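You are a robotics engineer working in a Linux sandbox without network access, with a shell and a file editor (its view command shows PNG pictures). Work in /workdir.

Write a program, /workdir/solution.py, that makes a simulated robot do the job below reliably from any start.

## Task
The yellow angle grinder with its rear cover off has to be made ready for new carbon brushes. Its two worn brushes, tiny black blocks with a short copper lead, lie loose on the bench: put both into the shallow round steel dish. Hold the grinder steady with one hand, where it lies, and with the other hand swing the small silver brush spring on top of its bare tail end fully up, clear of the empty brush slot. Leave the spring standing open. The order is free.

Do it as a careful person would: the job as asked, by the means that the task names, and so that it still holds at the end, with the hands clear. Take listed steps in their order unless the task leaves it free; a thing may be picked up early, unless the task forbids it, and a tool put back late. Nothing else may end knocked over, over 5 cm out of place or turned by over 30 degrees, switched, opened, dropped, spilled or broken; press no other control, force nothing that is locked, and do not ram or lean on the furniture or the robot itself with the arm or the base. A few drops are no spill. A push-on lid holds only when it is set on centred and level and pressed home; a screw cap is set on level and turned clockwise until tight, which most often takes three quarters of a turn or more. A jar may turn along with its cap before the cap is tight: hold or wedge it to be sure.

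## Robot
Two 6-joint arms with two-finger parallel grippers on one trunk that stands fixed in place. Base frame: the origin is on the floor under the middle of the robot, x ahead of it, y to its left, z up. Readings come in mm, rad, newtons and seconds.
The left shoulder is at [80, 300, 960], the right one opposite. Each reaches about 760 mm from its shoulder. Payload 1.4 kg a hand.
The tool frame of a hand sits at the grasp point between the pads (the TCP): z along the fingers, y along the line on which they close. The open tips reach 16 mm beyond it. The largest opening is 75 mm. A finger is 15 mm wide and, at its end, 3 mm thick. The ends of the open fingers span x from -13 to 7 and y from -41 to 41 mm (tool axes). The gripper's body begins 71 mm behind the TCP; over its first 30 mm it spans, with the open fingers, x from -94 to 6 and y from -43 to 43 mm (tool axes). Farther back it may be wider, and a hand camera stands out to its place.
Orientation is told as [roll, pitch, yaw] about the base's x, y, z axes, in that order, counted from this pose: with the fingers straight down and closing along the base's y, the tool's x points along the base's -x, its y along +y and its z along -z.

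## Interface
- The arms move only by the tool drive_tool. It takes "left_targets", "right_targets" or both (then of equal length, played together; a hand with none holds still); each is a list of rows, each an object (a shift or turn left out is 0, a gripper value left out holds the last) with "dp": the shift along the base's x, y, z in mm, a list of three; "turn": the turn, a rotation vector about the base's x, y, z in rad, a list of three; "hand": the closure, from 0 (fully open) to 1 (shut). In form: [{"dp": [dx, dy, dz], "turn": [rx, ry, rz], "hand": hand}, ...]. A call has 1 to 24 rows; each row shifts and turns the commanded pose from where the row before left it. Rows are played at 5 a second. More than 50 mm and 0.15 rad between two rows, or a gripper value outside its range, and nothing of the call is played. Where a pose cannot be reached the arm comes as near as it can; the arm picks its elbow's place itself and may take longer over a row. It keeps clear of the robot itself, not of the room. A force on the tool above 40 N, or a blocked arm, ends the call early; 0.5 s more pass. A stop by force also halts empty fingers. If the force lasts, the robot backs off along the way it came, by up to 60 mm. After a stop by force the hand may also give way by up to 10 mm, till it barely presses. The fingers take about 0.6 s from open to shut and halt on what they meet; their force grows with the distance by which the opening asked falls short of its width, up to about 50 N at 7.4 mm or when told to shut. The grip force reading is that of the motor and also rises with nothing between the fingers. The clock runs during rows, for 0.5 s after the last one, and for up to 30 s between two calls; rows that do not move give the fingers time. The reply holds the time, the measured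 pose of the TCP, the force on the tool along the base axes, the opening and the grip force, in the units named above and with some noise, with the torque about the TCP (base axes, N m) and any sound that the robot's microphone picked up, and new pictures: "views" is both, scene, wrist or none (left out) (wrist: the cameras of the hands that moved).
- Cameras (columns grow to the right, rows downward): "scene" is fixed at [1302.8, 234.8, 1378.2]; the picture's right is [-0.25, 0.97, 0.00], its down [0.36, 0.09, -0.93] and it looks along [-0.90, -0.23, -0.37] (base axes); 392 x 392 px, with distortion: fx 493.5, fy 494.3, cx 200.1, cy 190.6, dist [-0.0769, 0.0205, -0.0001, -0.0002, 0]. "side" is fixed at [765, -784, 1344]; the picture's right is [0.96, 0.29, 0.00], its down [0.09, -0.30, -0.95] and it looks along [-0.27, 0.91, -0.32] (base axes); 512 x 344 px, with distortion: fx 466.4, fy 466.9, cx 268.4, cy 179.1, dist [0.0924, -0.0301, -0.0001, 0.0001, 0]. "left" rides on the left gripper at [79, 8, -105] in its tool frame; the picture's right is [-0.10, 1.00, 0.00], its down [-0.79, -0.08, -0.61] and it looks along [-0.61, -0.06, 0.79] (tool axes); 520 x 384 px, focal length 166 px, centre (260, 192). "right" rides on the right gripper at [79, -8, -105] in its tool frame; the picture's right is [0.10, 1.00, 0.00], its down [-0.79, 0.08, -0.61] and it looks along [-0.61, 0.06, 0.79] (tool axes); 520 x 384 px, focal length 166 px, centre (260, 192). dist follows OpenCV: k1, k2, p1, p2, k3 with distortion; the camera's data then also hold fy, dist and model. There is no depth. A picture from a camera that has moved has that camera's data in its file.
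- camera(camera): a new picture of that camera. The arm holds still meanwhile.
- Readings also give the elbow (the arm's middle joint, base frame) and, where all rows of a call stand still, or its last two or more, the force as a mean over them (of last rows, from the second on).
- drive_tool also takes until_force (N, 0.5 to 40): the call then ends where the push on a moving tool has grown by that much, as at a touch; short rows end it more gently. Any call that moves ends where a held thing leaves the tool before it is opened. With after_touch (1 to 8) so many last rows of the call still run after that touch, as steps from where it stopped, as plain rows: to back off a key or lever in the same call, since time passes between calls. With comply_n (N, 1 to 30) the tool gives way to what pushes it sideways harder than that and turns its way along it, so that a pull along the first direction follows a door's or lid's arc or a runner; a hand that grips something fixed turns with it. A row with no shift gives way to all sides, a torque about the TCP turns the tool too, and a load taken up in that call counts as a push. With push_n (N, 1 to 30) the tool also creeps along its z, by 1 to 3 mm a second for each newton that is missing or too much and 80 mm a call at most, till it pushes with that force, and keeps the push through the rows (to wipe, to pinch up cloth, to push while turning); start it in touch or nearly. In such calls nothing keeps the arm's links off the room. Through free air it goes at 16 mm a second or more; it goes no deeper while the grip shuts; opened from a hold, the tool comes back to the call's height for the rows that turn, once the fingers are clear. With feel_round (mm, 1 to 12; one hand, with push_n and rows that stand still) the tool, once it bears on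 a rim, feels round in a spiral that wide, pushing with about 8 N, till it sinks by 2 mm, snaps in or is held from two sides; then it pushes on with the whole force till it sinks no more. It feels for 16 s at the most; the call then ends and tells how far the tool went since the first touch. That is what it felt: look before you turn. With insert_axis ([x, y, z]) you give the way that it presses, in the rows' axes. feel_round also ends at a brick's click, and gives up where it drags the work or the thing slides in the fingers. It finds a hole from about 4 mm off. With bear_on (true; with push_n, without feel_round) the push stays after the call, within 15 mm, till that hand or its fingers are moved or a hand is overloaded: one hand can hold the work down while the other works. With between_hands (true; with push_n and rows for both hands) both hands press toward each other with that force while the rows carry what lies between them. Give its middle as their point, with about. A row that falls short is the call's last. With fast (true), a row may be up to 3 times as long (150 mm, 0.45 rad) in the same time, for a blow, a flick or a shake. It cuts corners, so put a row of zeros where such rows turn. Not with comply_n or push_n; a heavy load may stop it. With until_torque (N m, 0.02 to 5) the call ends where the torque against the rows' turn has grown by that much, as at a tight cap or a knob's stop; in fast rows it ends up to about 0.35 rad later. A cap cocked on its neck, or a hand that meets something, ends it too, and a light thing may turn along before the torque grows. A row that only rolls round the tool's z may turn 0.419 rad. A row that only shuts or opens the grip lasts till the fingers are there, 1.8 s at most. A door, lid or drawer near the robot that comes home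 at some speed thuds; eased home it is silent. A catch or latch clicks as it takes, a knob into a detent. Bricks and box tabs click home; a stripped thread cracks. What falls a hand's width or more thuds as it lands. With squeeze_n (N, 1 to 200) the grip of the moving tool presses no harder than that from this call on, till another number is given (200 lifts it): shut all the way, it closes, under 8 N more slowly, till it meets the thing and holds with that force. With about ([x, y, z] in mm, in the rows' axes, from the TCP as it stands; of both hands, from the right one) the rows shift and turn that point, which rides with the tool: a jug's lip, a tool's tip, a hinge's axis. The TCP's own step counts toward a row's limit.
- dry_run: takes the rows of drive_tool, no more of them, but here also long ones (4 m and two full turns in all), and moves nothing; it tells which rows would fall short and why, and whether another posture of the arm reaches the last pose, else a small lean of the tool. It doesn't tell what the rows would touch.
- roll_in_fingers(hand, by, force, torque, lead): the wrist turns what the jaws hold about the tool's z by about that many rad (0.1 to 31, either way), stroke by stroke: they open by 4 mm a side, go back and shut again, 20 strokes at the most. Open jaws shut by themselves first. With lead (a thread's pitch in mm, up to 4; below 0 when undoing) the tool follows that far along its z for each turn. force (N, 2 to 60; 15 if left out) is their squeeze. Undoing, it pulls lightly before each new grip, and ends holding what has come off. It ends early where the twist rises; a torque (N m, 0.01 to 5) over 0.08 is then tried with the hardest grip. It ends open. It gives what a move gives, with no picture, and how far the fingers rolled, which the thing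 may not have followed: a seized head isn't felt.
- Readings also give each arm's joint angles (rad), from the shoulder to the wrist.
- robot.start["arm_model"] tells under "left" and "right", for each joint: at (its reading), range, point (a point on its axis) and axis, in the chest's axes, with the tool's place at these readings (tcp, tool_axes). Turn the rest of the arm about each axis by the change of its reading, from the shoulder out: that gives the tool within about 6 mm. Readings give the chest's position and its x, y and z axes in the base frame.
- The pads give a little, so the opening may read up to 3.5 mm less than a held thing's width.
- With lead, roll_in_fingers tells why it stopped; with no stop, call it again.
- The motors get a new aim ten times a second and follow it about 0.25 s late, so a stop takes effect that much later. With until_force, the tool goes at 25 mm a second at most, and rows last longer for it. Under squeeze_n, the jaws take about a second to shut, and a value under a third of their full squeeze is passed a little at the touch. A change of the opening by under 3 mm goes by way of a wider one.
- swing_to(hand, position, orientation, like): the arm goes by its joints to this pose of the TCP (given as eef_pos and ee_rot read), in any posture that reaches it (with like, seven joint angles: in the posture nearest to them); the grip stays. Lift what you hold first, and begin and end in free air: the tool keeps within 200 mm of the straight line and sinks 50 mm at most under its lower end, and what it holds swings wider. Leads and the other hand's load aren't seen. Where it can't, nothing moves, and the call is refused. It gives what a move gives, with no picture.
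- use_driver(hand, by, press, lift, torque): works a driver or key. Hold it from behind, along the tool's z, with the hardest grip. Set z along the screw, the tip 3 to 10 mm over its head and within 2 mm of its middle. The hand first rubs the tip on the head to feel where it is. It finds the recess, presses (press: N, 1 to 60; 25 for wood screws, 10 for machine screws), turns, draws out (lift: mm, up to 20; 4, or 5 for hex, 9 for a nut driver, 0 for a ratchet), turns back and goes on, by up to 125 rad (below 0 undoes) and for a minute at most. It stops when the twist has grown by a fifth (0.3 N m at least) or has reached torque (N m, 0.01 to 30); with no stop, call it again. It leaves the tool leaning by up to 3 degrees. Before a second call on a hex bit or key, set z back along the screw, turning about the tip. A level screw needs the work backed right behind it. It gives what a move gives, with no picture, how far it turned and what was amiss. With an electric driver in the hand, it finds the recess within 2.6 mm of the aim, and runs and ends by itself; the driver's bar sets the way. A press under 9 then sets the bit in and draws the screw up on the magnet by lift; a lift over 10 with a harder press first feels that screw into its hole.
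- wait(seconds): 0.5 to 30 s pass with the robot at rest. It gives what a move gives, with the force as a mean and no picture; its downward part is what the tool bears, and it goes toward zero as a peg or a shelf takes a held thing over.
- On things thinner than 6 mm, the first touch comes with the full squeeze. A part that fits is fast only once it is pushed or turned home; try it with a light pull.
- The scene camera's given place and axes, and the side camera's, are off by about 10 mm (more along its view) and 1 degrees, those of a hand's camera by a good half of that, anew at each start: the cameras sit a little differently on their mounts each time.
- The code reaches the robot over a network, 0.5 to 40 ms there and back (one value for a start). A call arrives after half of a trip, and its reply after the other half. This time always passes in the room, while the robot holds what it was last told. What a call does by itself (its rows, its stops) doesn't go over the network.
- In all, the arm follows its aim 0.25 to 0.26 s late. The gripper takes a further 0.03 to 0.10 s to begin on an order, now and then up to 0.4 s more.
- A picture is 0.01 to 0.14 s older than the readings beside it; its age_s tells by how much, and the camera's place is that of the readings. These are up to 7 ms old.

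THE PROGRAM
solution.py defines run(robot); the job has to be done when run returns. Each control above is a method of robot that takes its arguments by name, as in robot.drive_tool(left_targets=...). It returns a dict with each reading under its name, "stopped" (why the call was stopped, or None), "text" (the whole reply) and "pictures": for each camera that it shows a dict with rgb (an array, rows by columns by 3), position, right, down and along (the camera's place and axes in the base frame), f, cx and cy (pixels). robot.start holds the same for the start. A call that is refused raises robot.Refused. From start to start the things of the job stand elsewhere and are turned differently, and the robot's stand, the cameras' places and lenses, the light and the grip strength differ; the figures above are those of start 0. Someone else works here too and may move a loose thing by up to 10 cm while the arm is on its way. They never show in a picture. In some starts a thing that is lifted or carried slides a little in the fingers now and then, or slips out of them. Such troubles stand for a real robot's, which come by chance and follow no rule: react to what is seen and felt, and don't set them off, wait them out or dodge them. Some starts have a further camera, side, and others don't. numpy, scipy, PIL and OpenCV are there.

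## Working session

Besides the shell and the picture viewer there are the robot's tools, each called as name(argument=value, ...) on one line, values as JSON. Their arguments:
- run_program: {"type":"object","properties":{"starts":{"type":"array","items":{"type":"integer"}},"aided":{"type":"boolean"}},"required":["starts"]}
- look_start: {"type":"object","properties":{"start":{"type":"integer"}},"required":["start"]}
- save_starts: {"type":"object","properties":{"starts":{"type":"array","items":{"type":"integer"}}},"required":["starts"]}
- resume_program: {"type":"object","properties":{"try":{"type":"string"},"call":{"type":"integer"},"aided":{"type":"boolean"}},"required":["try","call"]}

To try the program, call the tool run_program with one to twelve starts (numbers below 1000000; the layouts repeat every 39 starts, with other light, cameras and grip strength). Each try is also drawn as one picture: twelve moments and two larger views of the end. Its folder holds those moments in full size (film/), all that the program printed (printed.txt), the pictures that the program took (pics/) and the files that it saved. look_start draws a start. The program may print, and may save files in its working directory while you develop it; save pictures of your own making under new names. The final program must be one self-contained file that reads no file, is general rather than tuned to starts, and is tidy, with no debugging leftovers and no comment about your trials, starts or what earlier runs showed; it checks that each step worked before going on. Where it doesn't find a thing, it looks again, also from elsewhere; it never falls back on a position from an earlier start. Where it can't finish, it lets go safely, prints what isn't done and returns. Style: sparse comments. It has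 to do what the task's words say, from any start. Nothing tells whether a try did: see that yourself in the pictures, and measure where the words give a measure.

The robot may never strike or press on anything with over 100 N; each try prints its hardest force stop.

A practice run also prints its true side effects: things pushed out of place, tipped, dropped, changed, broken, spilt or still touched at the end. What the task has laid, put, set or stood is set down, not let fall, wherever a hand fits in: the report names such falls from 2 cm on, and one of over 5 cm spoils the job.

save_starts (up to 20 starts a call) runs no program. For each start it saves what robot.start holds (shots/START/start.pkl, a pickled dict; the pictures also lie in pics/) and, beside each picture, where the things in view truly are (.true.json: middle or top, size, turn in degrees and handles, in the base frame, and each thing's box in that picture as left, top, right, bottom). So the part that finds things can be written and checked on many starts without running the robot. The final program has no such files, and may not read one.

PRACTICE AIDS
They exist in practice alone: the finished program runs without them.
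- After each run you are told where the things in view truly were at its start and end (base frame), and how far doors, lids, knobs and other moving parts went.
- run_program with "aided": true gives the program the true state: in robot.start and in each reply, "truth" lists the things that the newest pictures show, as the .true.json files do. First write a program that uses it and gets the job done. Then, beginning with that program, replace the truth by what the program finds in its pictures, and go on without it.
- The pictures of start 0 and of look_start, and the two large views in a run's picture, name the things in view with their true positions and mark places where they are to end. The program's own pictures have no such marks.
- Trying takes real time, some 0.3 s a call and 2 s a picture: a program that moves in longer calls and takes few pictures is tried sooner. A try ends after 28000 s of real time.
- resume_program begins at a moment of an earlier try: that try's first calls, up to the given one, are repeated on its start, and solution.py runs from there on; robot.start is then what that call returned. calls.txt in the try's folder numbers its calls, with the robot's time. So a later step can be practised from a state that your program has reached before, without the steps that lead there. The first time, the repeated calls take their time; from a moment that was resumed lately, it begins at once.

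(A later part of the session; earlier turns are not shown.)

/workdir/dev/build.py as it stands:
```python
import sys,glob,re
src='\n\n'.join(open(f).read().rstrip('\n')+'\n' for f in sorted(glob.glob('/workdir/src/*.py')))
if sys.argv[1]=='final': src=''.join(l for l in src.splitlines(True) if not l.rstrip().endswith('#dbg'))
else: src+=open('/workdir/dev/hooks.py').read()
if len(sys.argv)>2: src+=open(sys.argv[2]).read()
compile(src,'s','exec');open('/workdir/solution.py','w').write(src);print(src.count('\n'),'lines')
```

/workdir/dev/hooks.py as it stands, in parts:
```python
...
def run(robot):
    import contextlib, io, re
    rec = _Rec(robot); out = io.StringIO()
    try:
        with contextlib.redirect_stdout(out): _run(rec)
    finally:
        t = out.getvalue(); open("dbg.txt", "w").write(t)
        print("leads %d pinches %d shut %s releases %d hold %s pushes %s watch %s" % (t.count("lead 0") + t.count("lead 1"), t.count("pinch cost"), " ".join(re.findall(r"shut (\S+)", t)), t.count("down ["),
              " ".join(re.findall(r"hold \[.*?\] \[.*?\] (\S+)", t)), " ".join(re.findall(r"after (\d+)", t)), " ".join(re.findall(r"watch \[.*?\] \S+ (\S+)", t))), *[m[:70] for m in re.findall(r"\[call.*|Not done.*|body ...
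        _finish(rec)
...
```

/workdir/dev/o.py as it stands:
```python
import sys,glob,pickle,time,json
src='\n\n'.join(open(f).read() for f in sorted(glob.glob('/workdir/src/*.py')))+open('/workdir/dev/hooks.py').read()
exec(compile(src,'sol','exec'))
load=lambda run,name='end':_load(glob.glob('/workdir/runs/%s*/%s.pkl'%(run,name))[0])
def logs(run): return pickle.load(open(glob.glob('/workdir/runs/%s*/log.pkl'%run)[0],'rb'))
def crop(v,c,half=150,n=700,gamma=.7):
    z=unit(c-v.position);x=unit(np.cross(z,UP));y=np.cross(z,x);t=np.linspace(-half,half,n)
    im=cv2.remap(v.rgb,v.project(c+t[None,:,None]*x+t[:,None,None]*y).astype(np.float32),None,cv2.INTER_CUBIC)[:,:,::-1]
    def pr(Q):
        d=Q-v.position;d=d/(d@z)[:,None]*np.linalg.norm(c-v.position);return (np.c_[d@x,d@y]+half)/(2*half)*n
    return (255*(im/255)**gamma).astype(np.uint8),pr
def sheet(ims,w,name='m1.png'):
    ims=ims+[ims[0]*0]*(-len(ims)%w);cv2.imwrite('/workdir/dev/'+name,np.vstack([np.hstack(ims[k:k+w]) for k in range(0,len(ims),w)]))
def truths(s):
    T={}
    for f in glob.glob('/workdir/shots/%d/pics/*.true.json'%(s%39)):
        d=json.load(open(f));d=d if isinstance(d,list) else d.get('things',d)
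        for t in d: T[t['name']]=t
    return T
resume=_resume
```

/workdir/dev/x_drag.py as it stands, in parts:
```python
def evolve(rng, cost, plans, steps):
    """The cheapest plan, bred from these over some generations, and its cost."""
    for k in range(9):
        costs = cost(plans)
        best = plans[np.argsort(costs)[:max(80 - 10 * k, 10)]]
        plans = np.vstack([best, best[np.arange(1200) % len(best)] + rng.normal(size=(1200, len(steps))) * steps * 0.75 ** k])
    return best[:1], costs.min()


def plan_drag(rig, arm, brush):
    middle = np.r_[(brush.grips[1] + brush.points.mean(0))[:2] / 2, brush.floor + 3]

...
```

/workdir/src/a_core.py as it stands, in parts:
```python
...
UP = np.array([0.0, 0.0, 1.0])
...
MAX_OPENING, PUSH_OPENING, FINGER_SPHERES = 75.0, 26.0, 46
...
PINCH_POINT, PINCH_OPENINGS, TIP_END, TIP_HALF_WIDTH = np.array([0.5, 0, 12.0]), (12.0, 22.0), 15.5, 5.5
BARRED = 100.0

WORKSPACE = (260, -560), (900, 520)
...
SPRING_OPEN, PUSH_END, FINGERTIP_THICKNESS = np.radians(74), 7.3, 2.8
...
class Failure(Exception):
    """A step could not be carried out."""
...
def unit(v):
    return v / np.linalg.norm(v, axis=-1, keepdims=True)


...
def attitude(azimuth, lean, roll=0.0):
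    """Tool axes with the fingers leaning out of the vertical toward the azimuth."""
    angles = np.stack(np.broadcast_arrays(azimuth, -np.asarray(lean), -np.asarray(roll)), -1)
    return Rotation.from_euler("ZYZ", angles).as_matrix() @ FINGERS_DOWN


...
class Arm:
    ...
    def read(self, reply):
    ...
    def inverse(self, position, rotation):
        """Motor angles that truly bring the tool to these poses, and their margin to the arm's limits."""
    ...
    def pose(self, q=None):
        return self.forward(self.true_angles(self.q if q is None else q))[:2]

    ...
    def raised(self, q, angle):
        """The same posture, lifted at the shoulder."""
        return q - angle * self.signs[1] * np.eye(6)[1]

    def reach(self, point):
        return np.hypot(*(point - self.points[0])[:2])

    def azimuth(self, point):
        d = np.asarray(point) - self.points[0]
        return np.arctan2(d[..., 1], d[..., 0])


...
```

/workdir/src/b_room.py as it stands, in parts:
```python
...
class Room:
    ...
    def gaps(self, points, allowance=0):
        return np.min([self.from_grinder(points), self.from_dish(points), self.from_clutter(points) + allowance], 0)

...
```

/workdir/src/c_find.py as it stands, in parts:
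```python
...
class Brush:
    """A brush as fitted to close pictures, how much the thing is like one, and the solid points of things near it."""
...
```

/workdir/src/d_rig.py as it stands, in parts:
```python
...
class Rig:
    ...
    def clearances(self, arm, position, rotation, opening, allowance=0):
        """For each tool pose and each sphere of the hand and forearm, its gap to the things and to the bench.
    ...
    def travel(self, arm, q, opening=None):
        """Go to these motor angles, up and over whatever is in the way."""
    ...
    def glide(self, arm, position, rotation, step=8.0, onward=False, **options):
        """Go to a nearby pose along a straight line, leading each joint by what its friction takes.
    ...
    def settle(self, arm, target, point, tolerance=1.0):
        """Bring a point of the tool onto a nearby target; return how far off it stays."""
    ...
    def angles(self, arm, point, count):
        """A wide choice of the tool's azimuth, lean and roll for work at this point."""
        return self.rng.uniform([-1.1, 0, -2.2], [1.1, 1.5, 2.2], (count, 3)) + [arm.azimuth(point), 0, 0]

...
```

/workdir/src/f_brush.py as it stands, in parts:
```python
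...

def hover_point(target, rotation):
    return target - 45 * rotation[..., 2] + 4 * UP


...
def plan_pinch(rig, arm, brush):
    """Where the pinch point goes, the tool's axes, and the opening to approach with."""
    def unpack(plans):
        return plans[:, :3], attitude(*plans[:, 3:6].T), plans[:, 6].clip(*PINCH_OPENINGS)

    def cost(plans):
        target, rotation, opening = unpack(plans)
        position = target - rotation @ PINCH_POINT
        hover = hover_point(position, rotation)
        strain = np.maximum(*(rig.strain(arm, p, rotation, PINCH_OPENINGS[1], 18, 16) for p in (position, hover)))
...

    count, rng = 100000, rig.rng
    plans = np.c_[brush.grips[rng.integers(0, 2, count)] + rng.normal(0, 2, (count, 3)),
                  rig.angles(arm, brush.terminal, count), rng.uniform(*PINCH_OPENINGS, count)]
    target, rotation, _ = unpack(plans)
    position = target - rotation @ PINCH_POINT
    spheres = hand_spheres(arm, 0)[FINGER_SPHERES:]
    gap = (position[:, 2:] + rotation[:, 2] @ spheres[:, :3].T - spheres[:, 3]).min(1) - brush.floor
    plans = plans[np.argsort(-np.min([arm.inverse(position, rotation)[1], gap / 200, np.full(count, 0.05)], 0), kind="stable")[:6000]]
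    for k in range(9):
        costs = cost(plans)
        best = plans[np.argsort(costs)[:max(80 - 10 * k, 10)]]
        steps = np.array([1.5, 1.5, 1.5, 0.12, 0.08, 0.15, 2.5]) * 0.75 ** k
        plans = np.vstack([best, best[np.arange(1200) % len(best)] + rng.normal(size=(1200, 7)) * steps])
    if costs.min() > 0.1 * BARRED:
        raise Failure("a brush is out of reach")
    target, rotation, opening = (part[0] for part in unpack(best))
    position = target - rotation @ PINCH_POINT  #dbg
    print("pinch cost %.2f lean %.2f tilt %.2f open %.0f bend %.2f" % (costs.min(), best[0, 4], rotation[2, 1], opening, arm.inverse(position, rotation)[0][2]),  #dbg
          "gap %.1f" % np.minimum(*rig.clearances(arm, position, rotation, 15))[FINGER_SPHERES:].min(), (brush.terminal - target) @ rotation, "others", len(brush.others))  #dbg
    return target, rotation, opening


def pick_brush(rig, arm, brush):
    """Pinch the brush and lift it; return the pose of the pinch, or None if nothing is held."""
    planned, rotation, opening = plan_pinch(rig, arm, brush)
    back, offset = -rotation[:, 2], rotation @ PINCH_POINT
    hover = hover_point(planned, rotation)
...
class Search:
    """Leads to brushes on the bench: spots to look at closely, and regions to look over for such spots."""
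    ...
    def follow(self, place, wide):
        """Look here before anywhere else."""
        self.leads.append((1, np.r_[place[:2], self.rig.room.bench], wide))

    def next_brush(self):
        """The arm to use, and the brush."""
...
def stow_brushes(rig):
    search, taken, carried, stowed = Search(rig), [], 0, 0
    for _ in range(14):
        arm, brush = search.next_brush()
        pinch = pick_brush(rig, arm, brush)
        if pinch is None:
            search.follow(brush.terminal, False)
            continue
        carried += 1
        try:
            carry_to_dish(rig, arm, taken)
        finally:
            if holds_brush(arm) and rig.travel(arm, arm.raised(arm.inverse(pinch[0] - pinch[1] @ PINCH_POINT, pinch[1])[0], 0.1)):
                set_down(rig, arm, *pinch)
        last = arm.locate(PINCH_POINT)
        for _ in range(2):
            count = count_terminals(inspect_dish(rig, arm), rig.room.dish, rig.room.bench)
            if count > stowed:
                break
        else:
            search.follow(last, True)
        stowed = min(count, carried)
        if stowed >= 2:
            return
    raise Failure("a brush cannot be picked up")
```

```bash
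cd /workdir; cp -r src dev/src_v2; python - <<'E'
def sub(f,a,b):
    s=open(f).read();assert s.count(a)==1,(f,a,s.count(a));open(f,'w').write(s.replace(a,b))
f='src/f_brush.py'
sub(f,'''def hover_point(target, rotation):''','''def evolve(rng, cost, plans, steps):
    """The cheapest plan that is bred from these over some generations, and its cost."""
    for k in range(9):
        costs = cost(plans)
        best = plans[np.argsort(costs)[:max(80 - 10 * k, 10)]]
        children = best[np.arange(1200) % len(best)] + rng.normal(size=(1200, len(steps))) * steps * 0.75 ** k
        plans = np.vstack([best, children])
    return best[:1], costs.min()


def hover_point(target, rotation):''')
sub(f,'''    """Where the pinch point goes, the tool's axes, and the opening to approach with."""''','''    """The cost of the best pinch; where its pinch point goes, the tool's axes, and the opening to approach with."""''')
sub(f,'''    plans = plans[np.argsort(-np.min([arm.inverse(position, rotation)[1], gap / 200, np.full(count, 0.05)], 0), kind="stable")[:6000]]
    for k in range(9):
        costs = cost(plans)
        best = plans[np.argsort(costs)[:max(80 - 10 * k, 10)]]
        steps = np.array([1.5, 1.5, 1.5, 0.12, 0.08, 0.15, 2.5]) * 0.75 ** k
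        plans = np.vstack([best, best[np.arange(1200) % len(best)] + rng.normal(size=(1200, 7)) * steps])
    if costs.min() > 0.1 * BARRED:
        raise Failure("a brush is out of reach")
''','''    leeway = np.minimum(arm.inverse(position, rotation)[1], gap / 200).clip(max=0.05)
    best, least = evolve(rng, cost, plans[np.argsort(-leeway, kind="stable")[:6000]], [1.5, 1.5, 1.5, 0.12, 0.08, 0.15, 2.5])
''')
sub(f,'% (costs.min(), best[0, 4]','% (least, best[0, 4]')
sub(f,'''    return target, rotation, opening


def pick_brush(rig, arm, brush):
    """Pinch the brush and lift it; return the pose of the pinch, or None if nothing is held."""
    planned, rotation, opening = plan_pinch(rig, arm, brush)
''','''    return least, (target, rotation, opening)


def plan_drag(rig, arm, brush, opening):
    """The cost of the best drag; the tool's pose at its start, the fingertip's place in the tool, and the stroke."""
    middle = np.r_[(brush.grips[1] + brush.points.mean(0))[:2] / 2, brush.floor]

    def unpack(plans):
        rotation, beyond = attitude(*plans[:, :3].T), plans[:, 3:]
        outward = unit(rotation[:, :, 2] * [1, 1, 0])
        height = np.maximum(brush.points[:, 2].max() - brush.floor - 0.3 * beyond, 1)
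        tip = np.sign(rotation[:, 2, 1:2]) * [0, -opening / 2 - FINGERTIP_THICKNESS, 0] + TIP_END * UP
        position = middle + beyond * outward + height * UP - np.einsum("nij,nj->ni", rotation, tip)
        return position, rotation, tip, (1 - height) * UP - DRAG_STROKE * outward

    def cost(plans):
        position, rotation, _, stroke = unpack(plans)
        strain = np.maximum(*(rig.strain(arm, p, rotation, opening, 18, 16) for p in (position, position + stroke)))
        way = middle + 8 * UP + (stroke * [1, 1, 0])[:, None] * np.c_[[0.4, 0.6, 0.8, 1]]
        crowded = (1 - rig.room.gaps(way).min(1) / 25).clip(0)
        return strain + 1.5 * crowded ** 2 + (plans[:, 3] / 14 - 1) ** 2 + rotation[:, 2, 0] ** 2 + 0.6 * plans[:, 1] ** 2

    plans = np.c_[rig.angles(arm, middle, 20000), rig.rng.uniform(3, 14, 20000)]
    best, least = evolve(rig.rng, cost, plans, [0.12, 0.08, 0.15, 2])
    position, rotation, tip, stroke = (part[0] for part in unpack(best))  #dbg
    print("drag %d cost %.2f reach %.0f" % (opening, least, arm.reach(middle)), (best[0] - [arm.azimuth(middle), 0, 0, 0]).round(2).tolist(), "bend %.2f" % arm.inverse(position, rotation)[0][2],  #dbg
          "gap %.1f" % np.minimum(*rig.clearances(arm, position, rotation, opening))[FINGER_SPHERES:].min())  #dbg
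    return least, opening, *(part[0] for part in unpack(best))


def drag_brush(rig, arm, brush):
    """Lay a finger over a brush that cannot be pinched where it is and draw it nearer; return where it should be."""
    plans = [plan_drag(rig, arm, brush, opening) for opening in (0, 60)]
    cost, opening, position, rotation, tip, stroke = min(plans, key=lambda plan: plan[0])
    if cost > BARRED:
        return None
    if not rig.travel(arm, arm.raised(arm.inverse(position, rotation)[0], 0.04), opening=opening):
        return brush.terminal
    rig.glide(arm, position + 14 * UP, rotation, step=3)
    rig.settle(arm, position + rotation @ tip + 14 * UP, tip, 2.5)
    for share in np.linspace(0, 1, 4):
        if not rig.glide(arm, position + share * stroke - DRAG_PRESS * UP, rotation, step=2):
            break
        print("drag", arm.pose()[0] - position, arm.force, end=" ")  #dbg
    end = arm.pose()[0]
    rig.glide(arm, end + 30 * UP, rotation)
    print()  #dbg
    return brush.terminal + 0.8 * (end - position)


def pick_brush(rig, arm, brush, planned, rotation, opening):
    """Pinch the brush and lift it; return the pose of the pinch, or None if nothing is held."""
''')
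sub(f,'''    search, taken, carried, stowed = Search(rig), [], 0, 0
    for _ in range(14):
        arm, brush = search.next_brush()
        pinch = pick_brush(rig, arm, brush)
''','''    search, taken, carried, stowed, drags = Search(rig), [], 0, 0, 0
    for _ in range(18):
        arm, brush = search.next_brush()
        cost, plan = plan_pinch(rig, arm, brush)
        if cost > 0.25 + 0.05 * drags:
            place = drag_brush(rig, arm, brush)
            if place is not None:
                drags += 1
                search.follow(place, False)
                continue
        if cost > 1:
            continue
        pinch = pick_brush(rig, arm, brush, *plan)
''')
sub('src/a_core.py','''BARRED = 100.0
''','''DRAG_STROKE, DRAG_PRESS = 60.0, 18.0
# The cost of a plan that cannot be carried out.
BARRED = 100.0
''')
E
cd dev; cat > t109.py <<'E'
from o import *
for run,ks in (('045_start170',(1,2,3)),('051_start233',(2,3,6)),('034_start138',(2,3,4,5))):
    rig,keep,_=load(run)
    keep=[k for k in keep if len(k)==4 and k[2]>.22]
    for i in ks:
        k=keep[i];b=Brush(k[0],k[1],rig.room.bench);print(run,b.pose);plan_pinch(rig,rig.right,b)
        t=time.time()
        for w in (0,60): plan_drag(rig,rig.right,b,w)
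        print(time.time()-t)
E
python t109.py
```

```text
[0.50 bulk 0.02 copper 0.21 block 1.00] 045_start170 [789.7 -56.8 928.1   0.2   0.    0. ]
pinch cost 0.56 lean 1.25 tilt -0.89 open 12 bend 0.48 gap 4.1 [ 2.5 -1.2 -0.2] others 6
drag 0 cost 107.07 reach 763 [0.23, 1.24, -1.15, 4.99] bend 0.47 gap 9.7
drag 60 cost 1.59 reach 763 [0.23, 1.32, -1.53, 8.91] bend 0.53 gap 16.5
9.053165912628174
[0.56 bulk 0.01 copper 0.16 block 1.00] 045_start170 [794.9 -53.  927.9   6.4   0.    0. ]
pinch cost 0.67 lean 1.29 tilt -0.90 open 16 bend 0.48 gap 0.9 [ 3.9 -0.4  1.2] others 0
drag 0 cost 108.38 reach 769 [0.24, 1.24, -1.15, -1.69] bend 0.46 gap 10.4
drag 60 cost 2.00 reach 769 [0.24, 1.32, -1.55, 5.39] bend 0.48 gap 14.9
9.30374002456665
[0.47 bulk 0.02 copper 0.10 block 0.93] 045_start170 [803.8 -52.7 918.8   5.3   0.   -1.6]
pinch cost 1.91 lean 1.26 tilt -0.88 open 13 bend 0.49 gap 2.0 [11.4 -0.7 13.8] others 0
drag 0 cost 105.70 reach 774 [0.23, 1.23, -1.19, -6.23] bend 0.47 gap 5.5
drag 60 cost 2.33 reach 774 [0.21, 1.36, -1.5, 4.13] bend 0.47 gap 11.5
9.227850914001465
[0.47 bulk 0.01 copper 0.18 block 1.00] 051_start233 [749.9 -49.1 913.1   1.9   0.    1.6]
pinch cost 1.14 lean 1.06 tilt -0.60 open 12 bend 0.57 gap 3.6 [-2.7  3.1 14.7] others 0
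drag 0 cost 0.73 reach 726 [-0.32, 1.01, 1.59, 11.72] bend 0.66 gap 15.0
drag 60 cost 0.82 reach 726 [-0.34, 1.12, 1.68, 13.17] bend 0.73 gap 17.3
10.372639179229736
[0.44 bulk 0.08 copper 0.24 block 0.99] 051_start233 [762.6 -59.9 913.1   0.8   0.    1.6]
pinch cost 1.50 lean 0.92 tilt 0.76 open 13 bend 0.54 gap 13.0 [-9.3  3.7 14.2] others 29
drag 0 cost 0.99 reach 733 [-0.31, 1.02, 1.62, 8.55] bend 0.64 gap 12.4
drag 60 cost 0.87 reach 733 [-0.34, 1.16, 1.68, 13.25] bend 0.72 gap 16.0
10.223524808883667
[0.31 bulk 0.00 copper 0.19 block 0.98] 051_start233 [776.5 -63.7 912.3   0.7   0.    1.6]
pinch cost 1.64 lean 0.97 tilt 0.79 open 12 bend 0.49 gap 6.0 [-10.4   3.3  14.4] others 0
drag 0 cost 1.81 reach 745 [-0.29, 1.03, 1.63, 4.61] bend 0.50 gap 10.9
drag 60 cost 1.00 reach 745 [-0.33, 1.22, 1.66, 12.52] bend 0.66 gap 15.6
11.041328430175781
[0.42 bulk 0.01 copper 0.15 block 0.88] 034_start138 [ 785.6 -103.6  926.     4.3    0.3    0. ]
pinch cost 0.16 lean 1.13 tilt -0.89 open 13 bend 0.59 gap 7.9 [ 2.4  0.7 -0.1] others 5
drag 0 cost 2.85 reach 757 [-0.23, 1.11, 1.57, 2.77] bend 0.47 gap 8.9
drag 60 cost 1.47 reach 757 [-0.22, 1.26, 1.66, 9.1] bend 0.55 gap 16.9
9.891958236694336
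[0.49 bulk 0.00 copper 0.11 block 0.99] 034_start138 [ 784.9 -103.3  926.7    4.2    0.     0. ]
pinch cost 0.14 lean 1.13 tilt -0.89 open 13 bend 0.58 gap 8.8 [2.6 0.3 0. ] others 0
drag 0 cost 2.77 reach 756 [-0.23, 1.11, 1.57, 2.66] bend 0.47 gap 9.0
drag 60 cost 1.44 reach 756 [-0.24, 1.25, 1.67, 9.43] bend 0.55 gap 17.5
9.181463956832886
[0.21 bulk 0.06 copper 0.12 block 0.88] 034_start138 [ 779.5 -115.5  925.4    3.9    0.3    0. ]
pinch cost 0.09 lean 1.07 tilt -0.88 open 13 bend 0.63 gap 11.0 [ 1.3  0.7 -0.5] others 3
drag 0 cost 2.35 reach 750 [0.38, 1.09, -1.52, 2.92] bend 0.47 gap 14.1
drag 60 cost 1.18 reach 750 [0.36, 1.26, -1.62, 10.83] bend 0.63 gap 14.1
9.33773159980774
[0.24 bulk 0.00 copper 0.05 block 0.12] 034_start138 [ 778.1 -127.7  929.6    4.6    0.     1.6]
pinch cost 0.89 lean 1.10 tilt -0.73 open 12 bend 0.47 gap 8.4 [5.1 1.9 2.4] others 0
drag 0 cost 1.34 reach 749 [0.33, 1.14, -1.5, 8.05] bend 0.57 gap 12.7
drag 60 cost 1.06 reach 749 [0.32, 1.26, -1.71, 12.88] bend 0.68 gap 15.9
9.712564945220947
```

```bash
cd /workdir; sed -i 's/rig.angles(arm, middle, 20000), rig.rng.uniform(3, 14, 20000)/rig.angles(arm, middle, 8000), rig.rng.uniform(3, 14, 8000)/' src/f_brush.py
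sed -i 's/"leads %d pinches %d shut/"drags %d leads %d pinches %d shut/; s/% (t.count("lead 0")/% (t.count("drag 0 cost"), t.count("lead 0")/' dev/hooks.py
python dev/build.py dev; rm -f runs/0[0-2]*/*.pkl
```

```text
1706 lines
```

run_program(starts=[248,272,255,267])

```text
start 248: the program ran to its end; ended at 1611 s after 701 calls; force stops 0; side effects: none; picture: runs/055_start248/film.png
truly, at the start (base frame, mm): worn carbon brush middle [787.0, -50.0, 927.0], turned 13.0 degrees; steel parts dish middle [720.0, 68.0, 941.0], turned 4.0 degrees; used carbon brush middle [700.0, -76.0, 927.0], turned -90.0 degrees; angle grinder middle [581.0, 182.0, 959.0], turned 0.0 degrees; guard clamp lever middle [559.0, 321.0, 955.0], turned to -0.0 degrees (shut 0.0, open 70.0); worn grinding disc middle [580.0, 298.0, 938.0], turned -90.0 degrees; disc guard middle [590.0, 269.0, 940.0], turned to -0.0 degrees (shut -40.0, open 40.0); cover screw middle [569.0, -408.0, 923.0], turned -140.0 degrees; rear cover middle [580.0, -241.0, 950.0], turned 1.0 degrees; spindle lock button middle [570.0, 257.0, 1002.0], slid to -0.0 (shut 0.0, open 4.0); solder spool middle [559.0, 442.0, 938.0], turned -90.0 degrees; grinder switch middle [615.0, 171.0, 963.0], slid to -0.0 (shut 0.0, open 12.0); cross-head screwdriver middle [569.0, -63.0, 928.0], turned -66.0 degrees; grinder cord middle [679.0, -331.0, 929.0]; tape lock slider middle [649.0, 434.0, 937.0], slid to 0.0 (shut 0.0, open 6.0); tape hook middle [653.0, 448.0, 937.0], slid to -0.0 (shut 0.0, open 48.0)
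truly, at the end (base frame, mm): worn carbon brush middle [806.0, -45.0, 925.0], turned 12.0 degrees; steel parts dish middle [720.0, 69.0, 941.0], turned 4.0 degrees; used carbon brush middle [731.0, 62.0, 937.0], turned -78.0 degrees; angle grinder middle [582.0, 182.0, 959.0], turned 1.0 degrees; spindle lock button middle [570.0, 257.0, 1002.0], slid to -0.0 (shut 0.0, open 4.0); guard clamp lever middle [559.0, 321.0, 955.0], turned to -0.0 degrees (shut 0.0, open 70.0); rear cover middle [580.0, -240.0, 950.0], turned 3.0 degrees; worn grinding disc middle [580.0, 297.0, 938.0], turned -89.0 degrees; disc guard middle [590.0, 268.0, 940.0], turned to -0.0 degrees (shut -40.0, open 40.0); solder spool middle [559.0, 442.0, 938.0], turned -90.0 degrees; grinder switch middle [616.0, 171.0, 963.0], slid to -0.0 (shut 0.0, open 12.0); cross-head screwdriver middle [569.0, -62.0, 928.0], turned -67.0 degrees; grinder cord middle [680.0, -330.0, 928.0]; tape lock slider middle [649.0, 434.0, 937.0], slid to 0.0 (shut 0.0, open 6.0); tape hook middle [653.0, 448.0, 937.0], slid to -0.0 (shut 0.0, open 48.0); tape measure middle [685.0, 431.0, 937.0], turned -87.0 degrees
truly, parts that move: guard clamp lever turns from 0 (shut) to 70 (open) degrees: -0 at the start, -0 to -0 on the way, -0 at the end; disc guard turns from -40 (shut) to 40 (open) degrees: -0 at the start, -0 to -0 on the way, -0 at the end; spindle lock button slides from 0 (shut) to 4 (open) mm: -0 at the start, -0 to -0 on the way, -0 at the end; grinder switch slides from 0 (shut) to 12 (open) mm: -0 at the start, -0 to -0 on the way, -0 at the end; tape lock slider slides from 0 (shut) to 6 (open) mm: 0 at the start, 0 to 0 on the way, 0 at the end; tape hook slides from 0 (shut) to 48 (open) mm: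 -0 at the start, -0 to -0 on the way, -0 at the end; brush box flap turns from 0 (shut) to 130 (open) degrees: -0 at the start, -0 to -0 on the way, -0 at the end; upper brush spring turns from 0 (shut) to 80 (open) degrees: 0 at the start, 0 to 80 on the way, 80 at the end
drags 16 leads 29 pinches 18 shut 6.4 releases 1 hold 58.9 pushes 20 17 watch 4 38 80 79
[call 268: reach] 
[call 270: reach] [call 271: reach] [call 272: reach] 
[call 273: reach] 
[call 291: reach] 
[call 305: reach] 
[call 327: reach] 
[call 347: reach] 
[call 364: reach] 
[call 385: reach] 
[call 406: reach] 
[call 408: reach] [call 410: reach] 
[call 466: reach] 
[call 533: reach] 
Not done: the brushes are not both in the dish (a brush cannot be pick

start 272: the program ran to its end; ended at 538 s after 279 calls; force stops 0; side effects: none; picture: runs/055_start272/film.png
truly, at the start (base frame, mm): worn carbon brush middle [736.0, -42.0, 927.0], turned 112.0 degrees; steel parts dish middle [675.0, 55.0, 941.0], turned 180.0 degrees; used carbon brush middle [650.0, -126.0, 927.0], turned -90.0 degrees; angle grinder middle [531.0, 132.0, 959.0], turned 0.0 degrees; solder spool middle [509.0, 392.0, 938.0], turned -90.0 degrees; rear cover middle [530.0, -291.0, 950.0], turned 1.0 degrees; worn grinding disc middle [530.0, 248.0, 938.0], turned -90.0 degrees; disc guard middle [540.0, 219.0, 940.0], turned to -0.0 degrees (shut -40.0, open 40.0); spindle lock button middle [520.0, 207.0, 1002.0], slid to -0.0 (shut 0.0, open 4.0); cover screw middle [519.0, -458.0, 923.0], turned -140.0 degrees; cross-head screwdriver middle [519.0, -113.0, 928.0], turned -66.0 degrees; grinder switch middle [565.0, 121.0, 963.0], slid to -0.0 (shut 0.0, open 12.0); grinder cord middle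 [629.0, -381.0, 929.0]; tape measure middle [635.0, 381.0, 937.0], turned -87.0 degrees; side handle middle [464.0, 610.0, 941.0], turned 172.0 degrees; soldering gun middle [587.0, 607.0, 936.0], turned -103.0 degrees
truly, at the end (base frame, mm): worn carbon brush middle [696.0, 41.0, 938.0], turned 176.0 degrees; steel parts dish middle [675.0, 53.0, 941.0], turned 178.0 degrees; used carbon brush middle [699.0, 59.0, 937.0], turned -8.0 degrees; angle grinder middle [531.0, 132.0, 959.0], turned 1.0 degrees; spindle lock button middle [520.0, 207.0, 1002.0], slid to -0.0 (shut 0.0, open 4.0); guard clamp lever middle [509.0, 271.0, 955.0], turned to -0.0 degrees (shut 0.0, open 70.0); rear cover middle [530.0, -290.0, 950.0], turned 3.0 degrees; worn grinding disc middle [530.0, 247.0, 938.0], turned -90.0 degrees; solder spool middle [509.0, 392.0, 938.0], turned -90.0 degrees; disc guard middle [540.0, 219.0, 940.0], turned to 0.0 degrees (shut -40.0, open 40.0); cross-head screwdriver middle [519.0, -112.0, 928.0], turned -67.0 degrees; tape lock slider middle [599.0, 384.0, 937.0], slid to 0.0 (shut 0.0, open 6.0); tape hook middle [603.0, 398.0, 937.0], slid to -0.0 (shut 0.0, open 48.0); grinder switch middle [566.0, 121.0, 963.0], slid to -0.0 (shut 0.0, open 12.0); grinder cord middle [629.0, -380.0, 928.0]; tape measure middle [635.0, 381.0, 937.0], turned -87.0 degrees
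truly, parts that move: disc guard turns from -40 (shut) to 40 (open) degrees: -0 at the start, -0 to -0 on the way, 0 at the end; spindle lock button slides from 0 (shut) to 4 (open) mm: -0 at the start, -0 to -0 on the way, -0 at the end; grinder switch slides from 0 (shut) to 12 (open) mm: -0 at the start, -0 to -0 on the way, -0 at the end; guard clamp lever turns from 0 (shut) to 70 (open) degrees: -0 at the start, -0 to -0 on the way, -0 at the end; tape lock slider slides from 0 (shut) to 6 (open) mm: 0 at the start, 0 to 0 on the way, 0 at the end; tape hook slides from 0 (shut) to 48 (open) mm: -0 at the start, -0 to -0 on the way, -0 at the end; brush box flap turns from 0 (shut) to 130 (open) degrees: -0 at the start, -0 to -0 on the way, -0 at the end; spare switch rocker turns from -10 (shut) to 10 (open) degrees: -10 at the start, -10 to -10 on the way, -10 at the end
drags 0 leads 5 pinches 2 shut 5.1 4.0 releases 2 hold 57.1 pushes 30 watch 6 79 80

start 255: the program ran to its end; ended at 567 s after 324 calls; force stops 0; side effects: none; picture: runs/055_start255/film.png
truly, at the start (base frame, mm): worn carbon brush middle [790.0, -69.0, 927.0], turned -113.0 degrees; steel parts dish middle [715.0, 30.0, 941.0], turned -90.0 degrees; used carbon brush middle [700.0, -126.0, 927.0], turned -90.0 degrees; angle grinder middle [581.0, 132.0, 959.0], turned 0.0 degrees; solder spool middle [559.0, 392.0, 938.0], turned -90.0 degrees; rear cover middle [580.0, -291.0, 950.0], turned 1.0 degrees; worn grinding disc middle [580.0, 248.0, 938.0], turned -90.0 degrees; disc guard middle [590.0, 219.0, 940.0], turned to -0.0 degrees (shut -40.0, open 40.0); spindle lock button middle [570.0, 207.0, 1002.0], slid to -0.0 (shut 0.0, open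 4.0); cover screw middle [569.0, -458.0, 923.0], turned -140.0 degrees; cross-head screwdriver middle [569.0, -113.0, 928.0], turned -66.0 degrees; grinder switch middle [615.0, 121.0, 963.0], slid to -0.0 (shut 0.0, open 12.0); grinder cord middle [679.0, -381.0, 929.0]; tape measure middle [685.0, 381.0, 937.0], turned -87.0 degrees; soldering gun middle [637.0, 607.0, 936.0], turned -103.0 degrees; side handle middle [514.0, 610.0, 941.0], turned 172.0 degrees
truly, at the end (base frame, mm): worn carbon brush middle [712.0, 52.0, 937.0], turned -125.0 degrees; steel parts dish middle [715.0, 30.0, 941.0], turned -90.0 degrees; used carbon brush middle [719.0, 33.0, 937.0], turned 22.0 degrees; angle grinder middle [582.0, 132.0, 959.0], turned 2.0 degrees; spindle lock button middle [569.0, 206.0, 1002.0], slid to -0.0 (shut 0.0, open 4.0); rear cover middle [580.0, -289.0, 950.0], turned 3.0 degrees; guard clamp lever middle [557.0, 270.0, 955.0], turned to -0.0 degrees (shut 0.0, open 70.0); solder spool middle [559.0, 392.0, 938.0], turned -90.0 degrees; worn grinding disc middle [579.0, 247.0, 938.0], turned -88.0 degrees; disc guard middle [589.0, 219.0, 940.0], turned to -0.0 degrees (shut -40.0, open 40.0); cross-head screwdriver middle [569.0, -112.0, 928.0], turned -67.0 degrees; cover screw middle [569.0, -458.0, 923.0], turned -140.0 degrees; tape lock slider middle [649.0, 384.0, 937.0], slid to 0.0 (shut 0.0, open 6.0); tape hook middle [653.0, 398.0, 937.0], slid to -0.0 (shut 0.0, open 48.0); grinder switch middle [617.0, 122.0, 963.0], slid to -0.0 (shut 0.0, open 12.0); grinder cord middle [680.0, -380.0, 929.0]
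truly, parts that move: disc guard turns from -40 (shut) to 40 (open) degrees: -0 at the start, -0 to -0 on the way, -0 at the end; spindle lock button slides from 0 (shut) to 4 (open) mm: -0 at the start, -0 to -0 on the way, -0 at the end; grinder switch slides from 0 (shut) to 12 (open) mm: -0 at the start, -0 to -0 on the way, -0 at the end; guard clamp lever turns from 0 (shut) to 70 (open) degrees: -0 at the start, -0 to -0 on the way, -0 at the end; tape lock slider slides from 0 (shut) to 6 (open) mm: 0 at the start, 0 to 0 on the way, 0 at the end; tape hook slides from 0 (shut) to 48 (open) mm: -0 at the start, -0 to -0 on the way, -0 at the end; spare switch rocker turns from -10 (shut) to 10 (open) degrees: -10 at the start, -10 to -10 on the way, -10 at the end; brush box flap turns from 0 (shut) to 130 (open) degrees: -0 at the start, -0 to -0 on the way, -0 at the end
drags 0 leads 2 pinches 2 shut 6.6 3.5 releases 3 hold 58.4 pushes 59 11 watch 7 49 79 78
[call 140: stopped in row 3 (right hand): the held thing left the tool

start 267: the program ran to its end; ended at 449 s after 233 calls; force stops 0; side effects: none; picture: runs/055_start267/film.png
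truly, at the start (base frame, mm): worn carbon brush middle [687.0, -147.0, 927.0], turned -93.0 degrees; steel parts dish middle [665.0, 30.0, 941.0], turned -90.0 degrees; used carbon brush middle [650.0, -126.0, 927.0], turned -90.0 degrees; angle grinder middle [531.0, 132.0, 959.0], turned 0.0 degrees; solder spool middle [509.0, 392.0, 938.0], turned -90.0 degrees; rear cover middle [530.0, -291.0, 950.0], turned 1.0 degrees; worn grinding disc middle [530.0, 248.0, 938.0], turned -90.0 degrees; disc guard middle [540.0, 219.0, 940.0], turned to -0.0 degrees (shut -40.0, open 40.0); spindle lock button middle [520.0, 207.0, 1002.0], slid to -0.0 (shut 0.0, open 4.0); cover screw middle [519.0, -458.0, 923.0], turned -140.0 degrees; cross-head screwdriver middle [519.0, -113.0, 928.0], turned -66.0 degrees; grinder switch middle [565.0, 121.0, 963.0], slid to -0.0 (shut 0.0, open 12.0); grinder cord middle [629.0, -381.0, 929.0]; tape measure middle [635.0, 381.0, 937.0], turned -87.0 degrees; side handle middle [464.0, 610.0, 941.0], turned 172.0 degrees; soldering gun middle [587.0, 607.0, 936.0], turned -103.0 degrees
truly, at the end (base frame, mm): worn carbon brush middle [645.0, 27.0, 941.0], turned -83.0 degrees; steel parts dish middle [665.0, 30.0, 941.0], turned -90.0 degrees; used carbon brush middle [681.0, 35.0, 941.0], turned -124.0 degrees; angle grinder middle [531.0, 132.0, 959.0], turned 1.0 degrees; spindle lock button middle [520.0, 207.0, 1002.0], slid to -0.0 (shut 0.0, open 4.0); guard clamp lever middle [509.0, 271.0, 955.0], turned to -0.0 degrees (shut 0.0, open 70.0); rear cover middle [530.0, -290.0, 950.0], turned 2.0 degrees; worn grinding disc middle [530.0, 247.0, 938.0], turned -90.0 degrees; solder spool middle [509.0, 392.0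, 938.0], turned -90.0 degrees; disc guard middle [540.0, 219.0, 940.0], turned to -0.0 degrees (shut -40.0, open 40.0); cross-head screwdriver middle [519.0, -112.0, 928.0], turned -67.0 degrees; tape lock slider middle [599.0, 384.0, 937.0], slid to 0.0 (shut 0.0, open 6.0); cover screw middle [519.0, -458.0, 923.0], turned -140.0 degrees; tape hook middle [603.0, 398.0, 937.0], slid to -0.0 (shut 0.0, open 48.0); grinder switch middle [566.0, 121.0, 963.0], slid to -0.0 (shut 0.0, open 12.0); tape measure middle [635.0, 381.0, 937.0], turned -87.0 degrees
truly, parts that move: disc guard turns from -40 (shut) to 40 (open) degrees: -0 at the start, -0 to -0 on the way, -0 at the end; spindle lock button slides from 0 (shut) to 4 (open) mm: -0 at the start, -0 to -0 on the way, -0 at the end; grinder switch slides from 0 (shut) to 12 (open) mm: -0 at the start, -0 to -0 on the way, -0 at the end; guard clamp lever turns from 0 (shut) to 70 (open) degrees: -0 at the start, -0 to -0 on the way, -0 at the end; tape lock slider slides from 0 (shut) to 6 (open) mm: 0 at the start, 0 to 0 on the way, 0 at the end; tape hook slides from 0 (shut) to 48 (open) mm: -0 at the start, -0 to -0 on the way, -0 at the end; brush box flap turns from 0 (shut) to 130 (open) degrees: -0 at the start, -0 to -0 on the way, -0 at the end; spare switch rocker turns from -10 (shut) to 10 (open) degrees: -10 at the start, -10 to -10 on the way, -10 at the end
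drags 0 leads 2 pinches 2 shut 4.4 7.5 releases 2 hold 54.7 pushes 22 watch 7 80 80
```

```bash
cd /workdir; cut -c1-250 runs/055_start255/dbg.txt; echo; cut -c1-330 runs/055_start248/dbg.txt | sed -n 3,52p
```

```text
map 920.1614758116319 [714.    2.  961.2] 0.665523639438327 [591.8  45.7 974.5  -0. ] 0.4568574197042681
<map_room call 42>

lead 0.48 [ 692. -159.  931.] False right 3 dish [0. 0. 0.] 0.35 [0.54 bulk 0.02 copper 0.24 block 1.00] close 0.54 [ 0.9  1.1 -0.7] u [267.   0.   0.]
pinch cost 0.03 lean 0.66 tilt -0.59 open 15 bend 0.85 gap 23.4 [-3.3 -0.  -1.3] others 11
sight [-0.9  0.4 -0. ] 1.33 [-0.5 -0.7 -0.6] 1.76 [-0.2 -0.6  0.4] [-1.1  0.1  0. ] shut 6.6 lifted 6.6
release cost 0.76 lean 1.02 tilt -0.81 bend 0.63 gap 10.4 [-2.3 -1.6 39.5]
dish [ 4.  2. -4.] 0.78 down [-0.7 -0.9 -0.7] 6.6
dish [0. 2. 0.] 0.77 0.44 [ 11.   0. -26.] 0.03 [  4.   1. -26.] 
lead 0.29 [ 782. -105.  933.] False right 3 dish [ 4.  4. -4.] 0.39 [0.45 bulk 0.00 copper 0.14 block 0.99] close 0.45 [ 1.9  5.  -2.7] w [246.   0.   0.]
pinch cost 0.12 lean 1.15 tilt -0.90 open 14 bend 0.62 gap 9.5 [ 2.  -0.1 -0.3] others 0
sight [-1.4  0.3 -0.5] 0.95 [-1.   0.2 -0.2] 1.06 [-0.2 -1.   0. ] [ 0.9 -0.  -1.5] shut 3.5 lifted 3.5
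release cost 1.06 lean 1.03 tilt -0.47 bend 0.62 gap 8.0 [-11.8 -26.1  38.5]
dish [ 6.  8. -4.] 0.52 dish [-2. -6.  2.] 0.58 release cost 1.60 lean 1.07 tilt -0.76 bend 0.48 gap 6.8 [-11.   30.8  38. ]
dish [ 0.  6. -2.] 0.53 [call 140: stopped in row 3 (right hand): the held thing left the tool; the commanded pose is now the measured one] down [ 1.7 -0.3 -1.7] 0.2
down [ 1.3 -0.6 -0.8] 12.6
dish [-4.  4.  2.] 0.72 0.44 [ 11.  -2. -26.] 0.43 [  0.  15. -26.] <stow_brushes call 160>
watch [-3.9  3.4 -0.9  0. ] 0.91 7 0.25
body [ 1.9  0.6  0.1 -0. ] 0.52
above 0.27 [ 2.6 -2.9  0.   0. ] hold [-0.1  0.7 -3.6] [-5.1  0.9 -0.2] 58.4 16.6
<held call 197>
push 0.20 0.60 1.0 54.0 sight [ 0.5 -1.5  0.   0. ] 0.86 level 2.4 end 2.3,-7.4,4.1 after 59
watch [ 1.  -0.5 -1.9  0. ] 0.95 49 0.43
push 0.20 0.60 1.0 54.0 sight [-0.1  0.1  0.   0. ] 0.89 level 1.8 end 8.9,-8.1,2.1 after 11
watch [ 2.4  0.3 -0.   0. ] 0.90 79 0.63
watch [0.  0.1 0.5 0. ] 0.97 78 0.65
<open_spring call 322>
<withdraw call 324>


lead 0.46 [696. -89. 933.] False right 3 dish [ 0. -4.  0.] 0.34 [0.58 bulk 0.00 copper 0.14 block 1.00] close 0.58 [ 1.3 -1.2 -3.9] u [271.   0.   0.]
pinch cost 0.02 lean 0.72 tilt -0.62 open 13 bend 0.83 gap 16.3 [-2.5 -0.2 -2.4] others 2
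sight [0.2 1.1 0.8] 1.26 [0.1 0.1 0.1] 1.56 [ 0.8 -0.4 -0.7] [-0.3 -0.5  0.6] shut 6.4 lifted 6.4
release cost 2.15 lean 1.16 tilt -0.38 bend 0.66 gap 3.1 [-28.2  -6.9  41.1]
dish [ 2.  4. -2.] 0.49 down [-1.3  0.4  0.5] 6.4
dish [0. 0. 2.] 0.80 0.49 [ 18. -10. -26.] 0.08 [  3.  -1. -26.] 
lead 0.29 [791. -58. 928.] False right 3 dish [2. 0. 0.] 0.42 [0.50 bulk 0.01 copper 0.20 block 1.00] close 0.50 [-1.5  0.6  0.7] w [14.  0.  0.]
pinch cost 0.53 lean 1.25 tilt -0.88 open 13 bend 0.47 gap 5.2 [ 2.8 -1.9 -0. ] others 1
drag 0 cost 107.98 reach 762 [0.27, 1.23, -1.21, 6.06] bend 0.46 gap 10.6
drag 60 cost 1.57 reach 762 [0.23, 1.32, -1.54, 9.41] bend 0.53 gap 16.9
drag [ 3.6  0.2 -3.9] [4.8 2.5 2.1] drag [-12.9  -7.6  -3.4] [8.5 3.8 0.4] drag [-29.9 -18.2  -3. ] [7.3 4.3 0.8] drag [-46.4 -26.2  -2.1] [7.  3.7 1.4] 

lead 1.00 [753. -78. 917.] False right 3 dish [2. 0. 0.] 0.46 [0.23 bulk 0.06 copper 0.03 block 0.98] [0.17 bulk 0.03 copper 0.15 block 0.96] close 0.17 [25.8 24.7 15.3] w [142.   0.   0.]

lead 0.26 [753. -78. 917.] True right 4 dish [-2.  0.  4.] 0.51 
lead 0.47 [795. -56. 922.] False right 3 dish [ 0. 10. -4.] 0.48 [0.62 bulk 0.00 copper 0.22 block 0.98] close 0.62 [ 1.3  0.8 -1.4] w [12. 60.  0.]
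pinch cost 1.09 lean 1.21 tilt -0.85 open 12 bend 0.48 gap 9.0 [ 8.2 -2.1 14. ] others 0
drag 0 cost 104.93 reach 765 [0.26, 1.23, -1.24, 3.98] bend 0.47 gap 6.6
drag 60 cost 1.64 reach 765 [0.23, 1.34, -1.52, 9.23] bend 0.52 gap 14.9
drag [ 3.5 -0.9  3.1] [7.3 3.5 0.1] drag [-12.8  -8.1   3.9] [7.6 4.3 1.2] drag [-28.7 -18.4   4.5] [7.6 4.  0.4] drag [-45.7 -26.6   4.8] [6.7 3.3 1.4] 

lead 1.00 [759. -76. 917.] False right 3 dish  0.14 [0.07 bulk 0.00 copper 0.02 block 0.09] close 0.00 [-16.9   0.9   0.1] w [199.   0. -90.]

lead 0.26 [759. -76. 917.] True right 4 dish [ 0. -2.  4.] 0.58 
lead 0.48 [804. -52. 922.] False right 3 dish [2. 2. 0.] 0.45 [0.58 bulk 0.01 copper 0.18 block 0.98] close 0.58 [ 1.2  0.2 -1.3] w [15. 60.  0.]
pinch cost 1.37 lean 1.28 tilt -0.88 open 12 bend 0.47 gap 1.9 [ 4.2  0.4 15.1] others 0
drag 0 cost 108.30 reach 775 [0.2, 1.25, -1.15, -5.74] bend 0.46 gap 9.3
drag 60 cost 2.46 reach 775 [0.21, 1.36, -1.49, 2.64] bend 0.47 gap 12.7
drag [ 3.7 -0.6  2.6] [6.9 2.6 2. ] drag [-12.3  -7.9   3.8] [9.1 2.9 1.2] drag [-28.6 -18.1   4.1] [7.8 3.4 0.4] drag [-45.3 -26.1   4.8] [8.1 3.1 0.9] 

lead 1.00 [769. -73. 917.] False right 3 dish  0.22 [0.49 bulk 0.04 copper 0.02 block 1.00] close 0.49 [18.6 22.1 14.7] w [150.   0.   0.]
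pinch cost 0.18 lean 1.27 tilt -0.89 open 13 bend 0.48 gap 7.6 [ 2.6  0.  -0. ] others 13
sight [ 6.  -3.   0.7] 0.46 [ 1.9 -1.5 -4.5] 0.64 lifted 13.7

lead 1.00 [788. -51. 917.] False right 3 dish  0.25 [0.66 bulk 0.02 copper 0.16 block 0.99] close 0.66 [18.1 -1.2  3.4] w [321.   0. -90.]
pinch cost 1.81 lean 1.26 tilt -0.87 open 12 bend 0.49 gap 4.2 [10.2 -2.4 17.1] others 4
drag 0 cost 111.69 reach 775 [0.24, 1.26, -1.18, -4.34] bend 0.46 gap 4.3
drag 60 cost 2.43 reach 775 [0.21, 1.38, -1.46, 3.45] bend 0.48 gap 11.8


lead 1.00 [806. -52. 917.] False right 3 dish [0. 0. 2.] 0.46 [0.57 bulk 0.01 copper 0.19 block 0.96] close 0.57 [0.4 0.9 4.6] w [13. 60.  0.]
pinch cost 1.23 lean 1.29 tilt -0.88 open 13 bend 0.48 gap 2.1 [ 8.7 -0.9 14.8] others 1
drag 0 cost 109.71 reach 777 [0.2, 1.22, -1.41, -6.66] bend 0.47 gap 9.5
drag 60 cost 2.60 reach 777 [0.21, 1.37, -1.51, 1.64] bend 0.48 gap 11.9
drag [ 1.6  2.2 -0.2] [6.5 1.5 2.4] [call 268: reach] 
[call 270: reach] [call 271: reach] [call 272: reach] 
lead 1.00 [809. -50. 917.] False right 0 [call 273: reach] 
lead 0.50 [788. -51. 917.] False right 2 dish [ 2. 10. -4.] 0.39 [0.58 bulk 0.03 copper 0.15 block 0.98] close 0.58 [19.5  0.3  4.1] w [318.   0. -90.]
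pinch cost 1.86 lean 1.28 tilt -0.87 open 12 bend 0.49 gap 2.6 [ 8.2 -1.6 17.2] others 7
```

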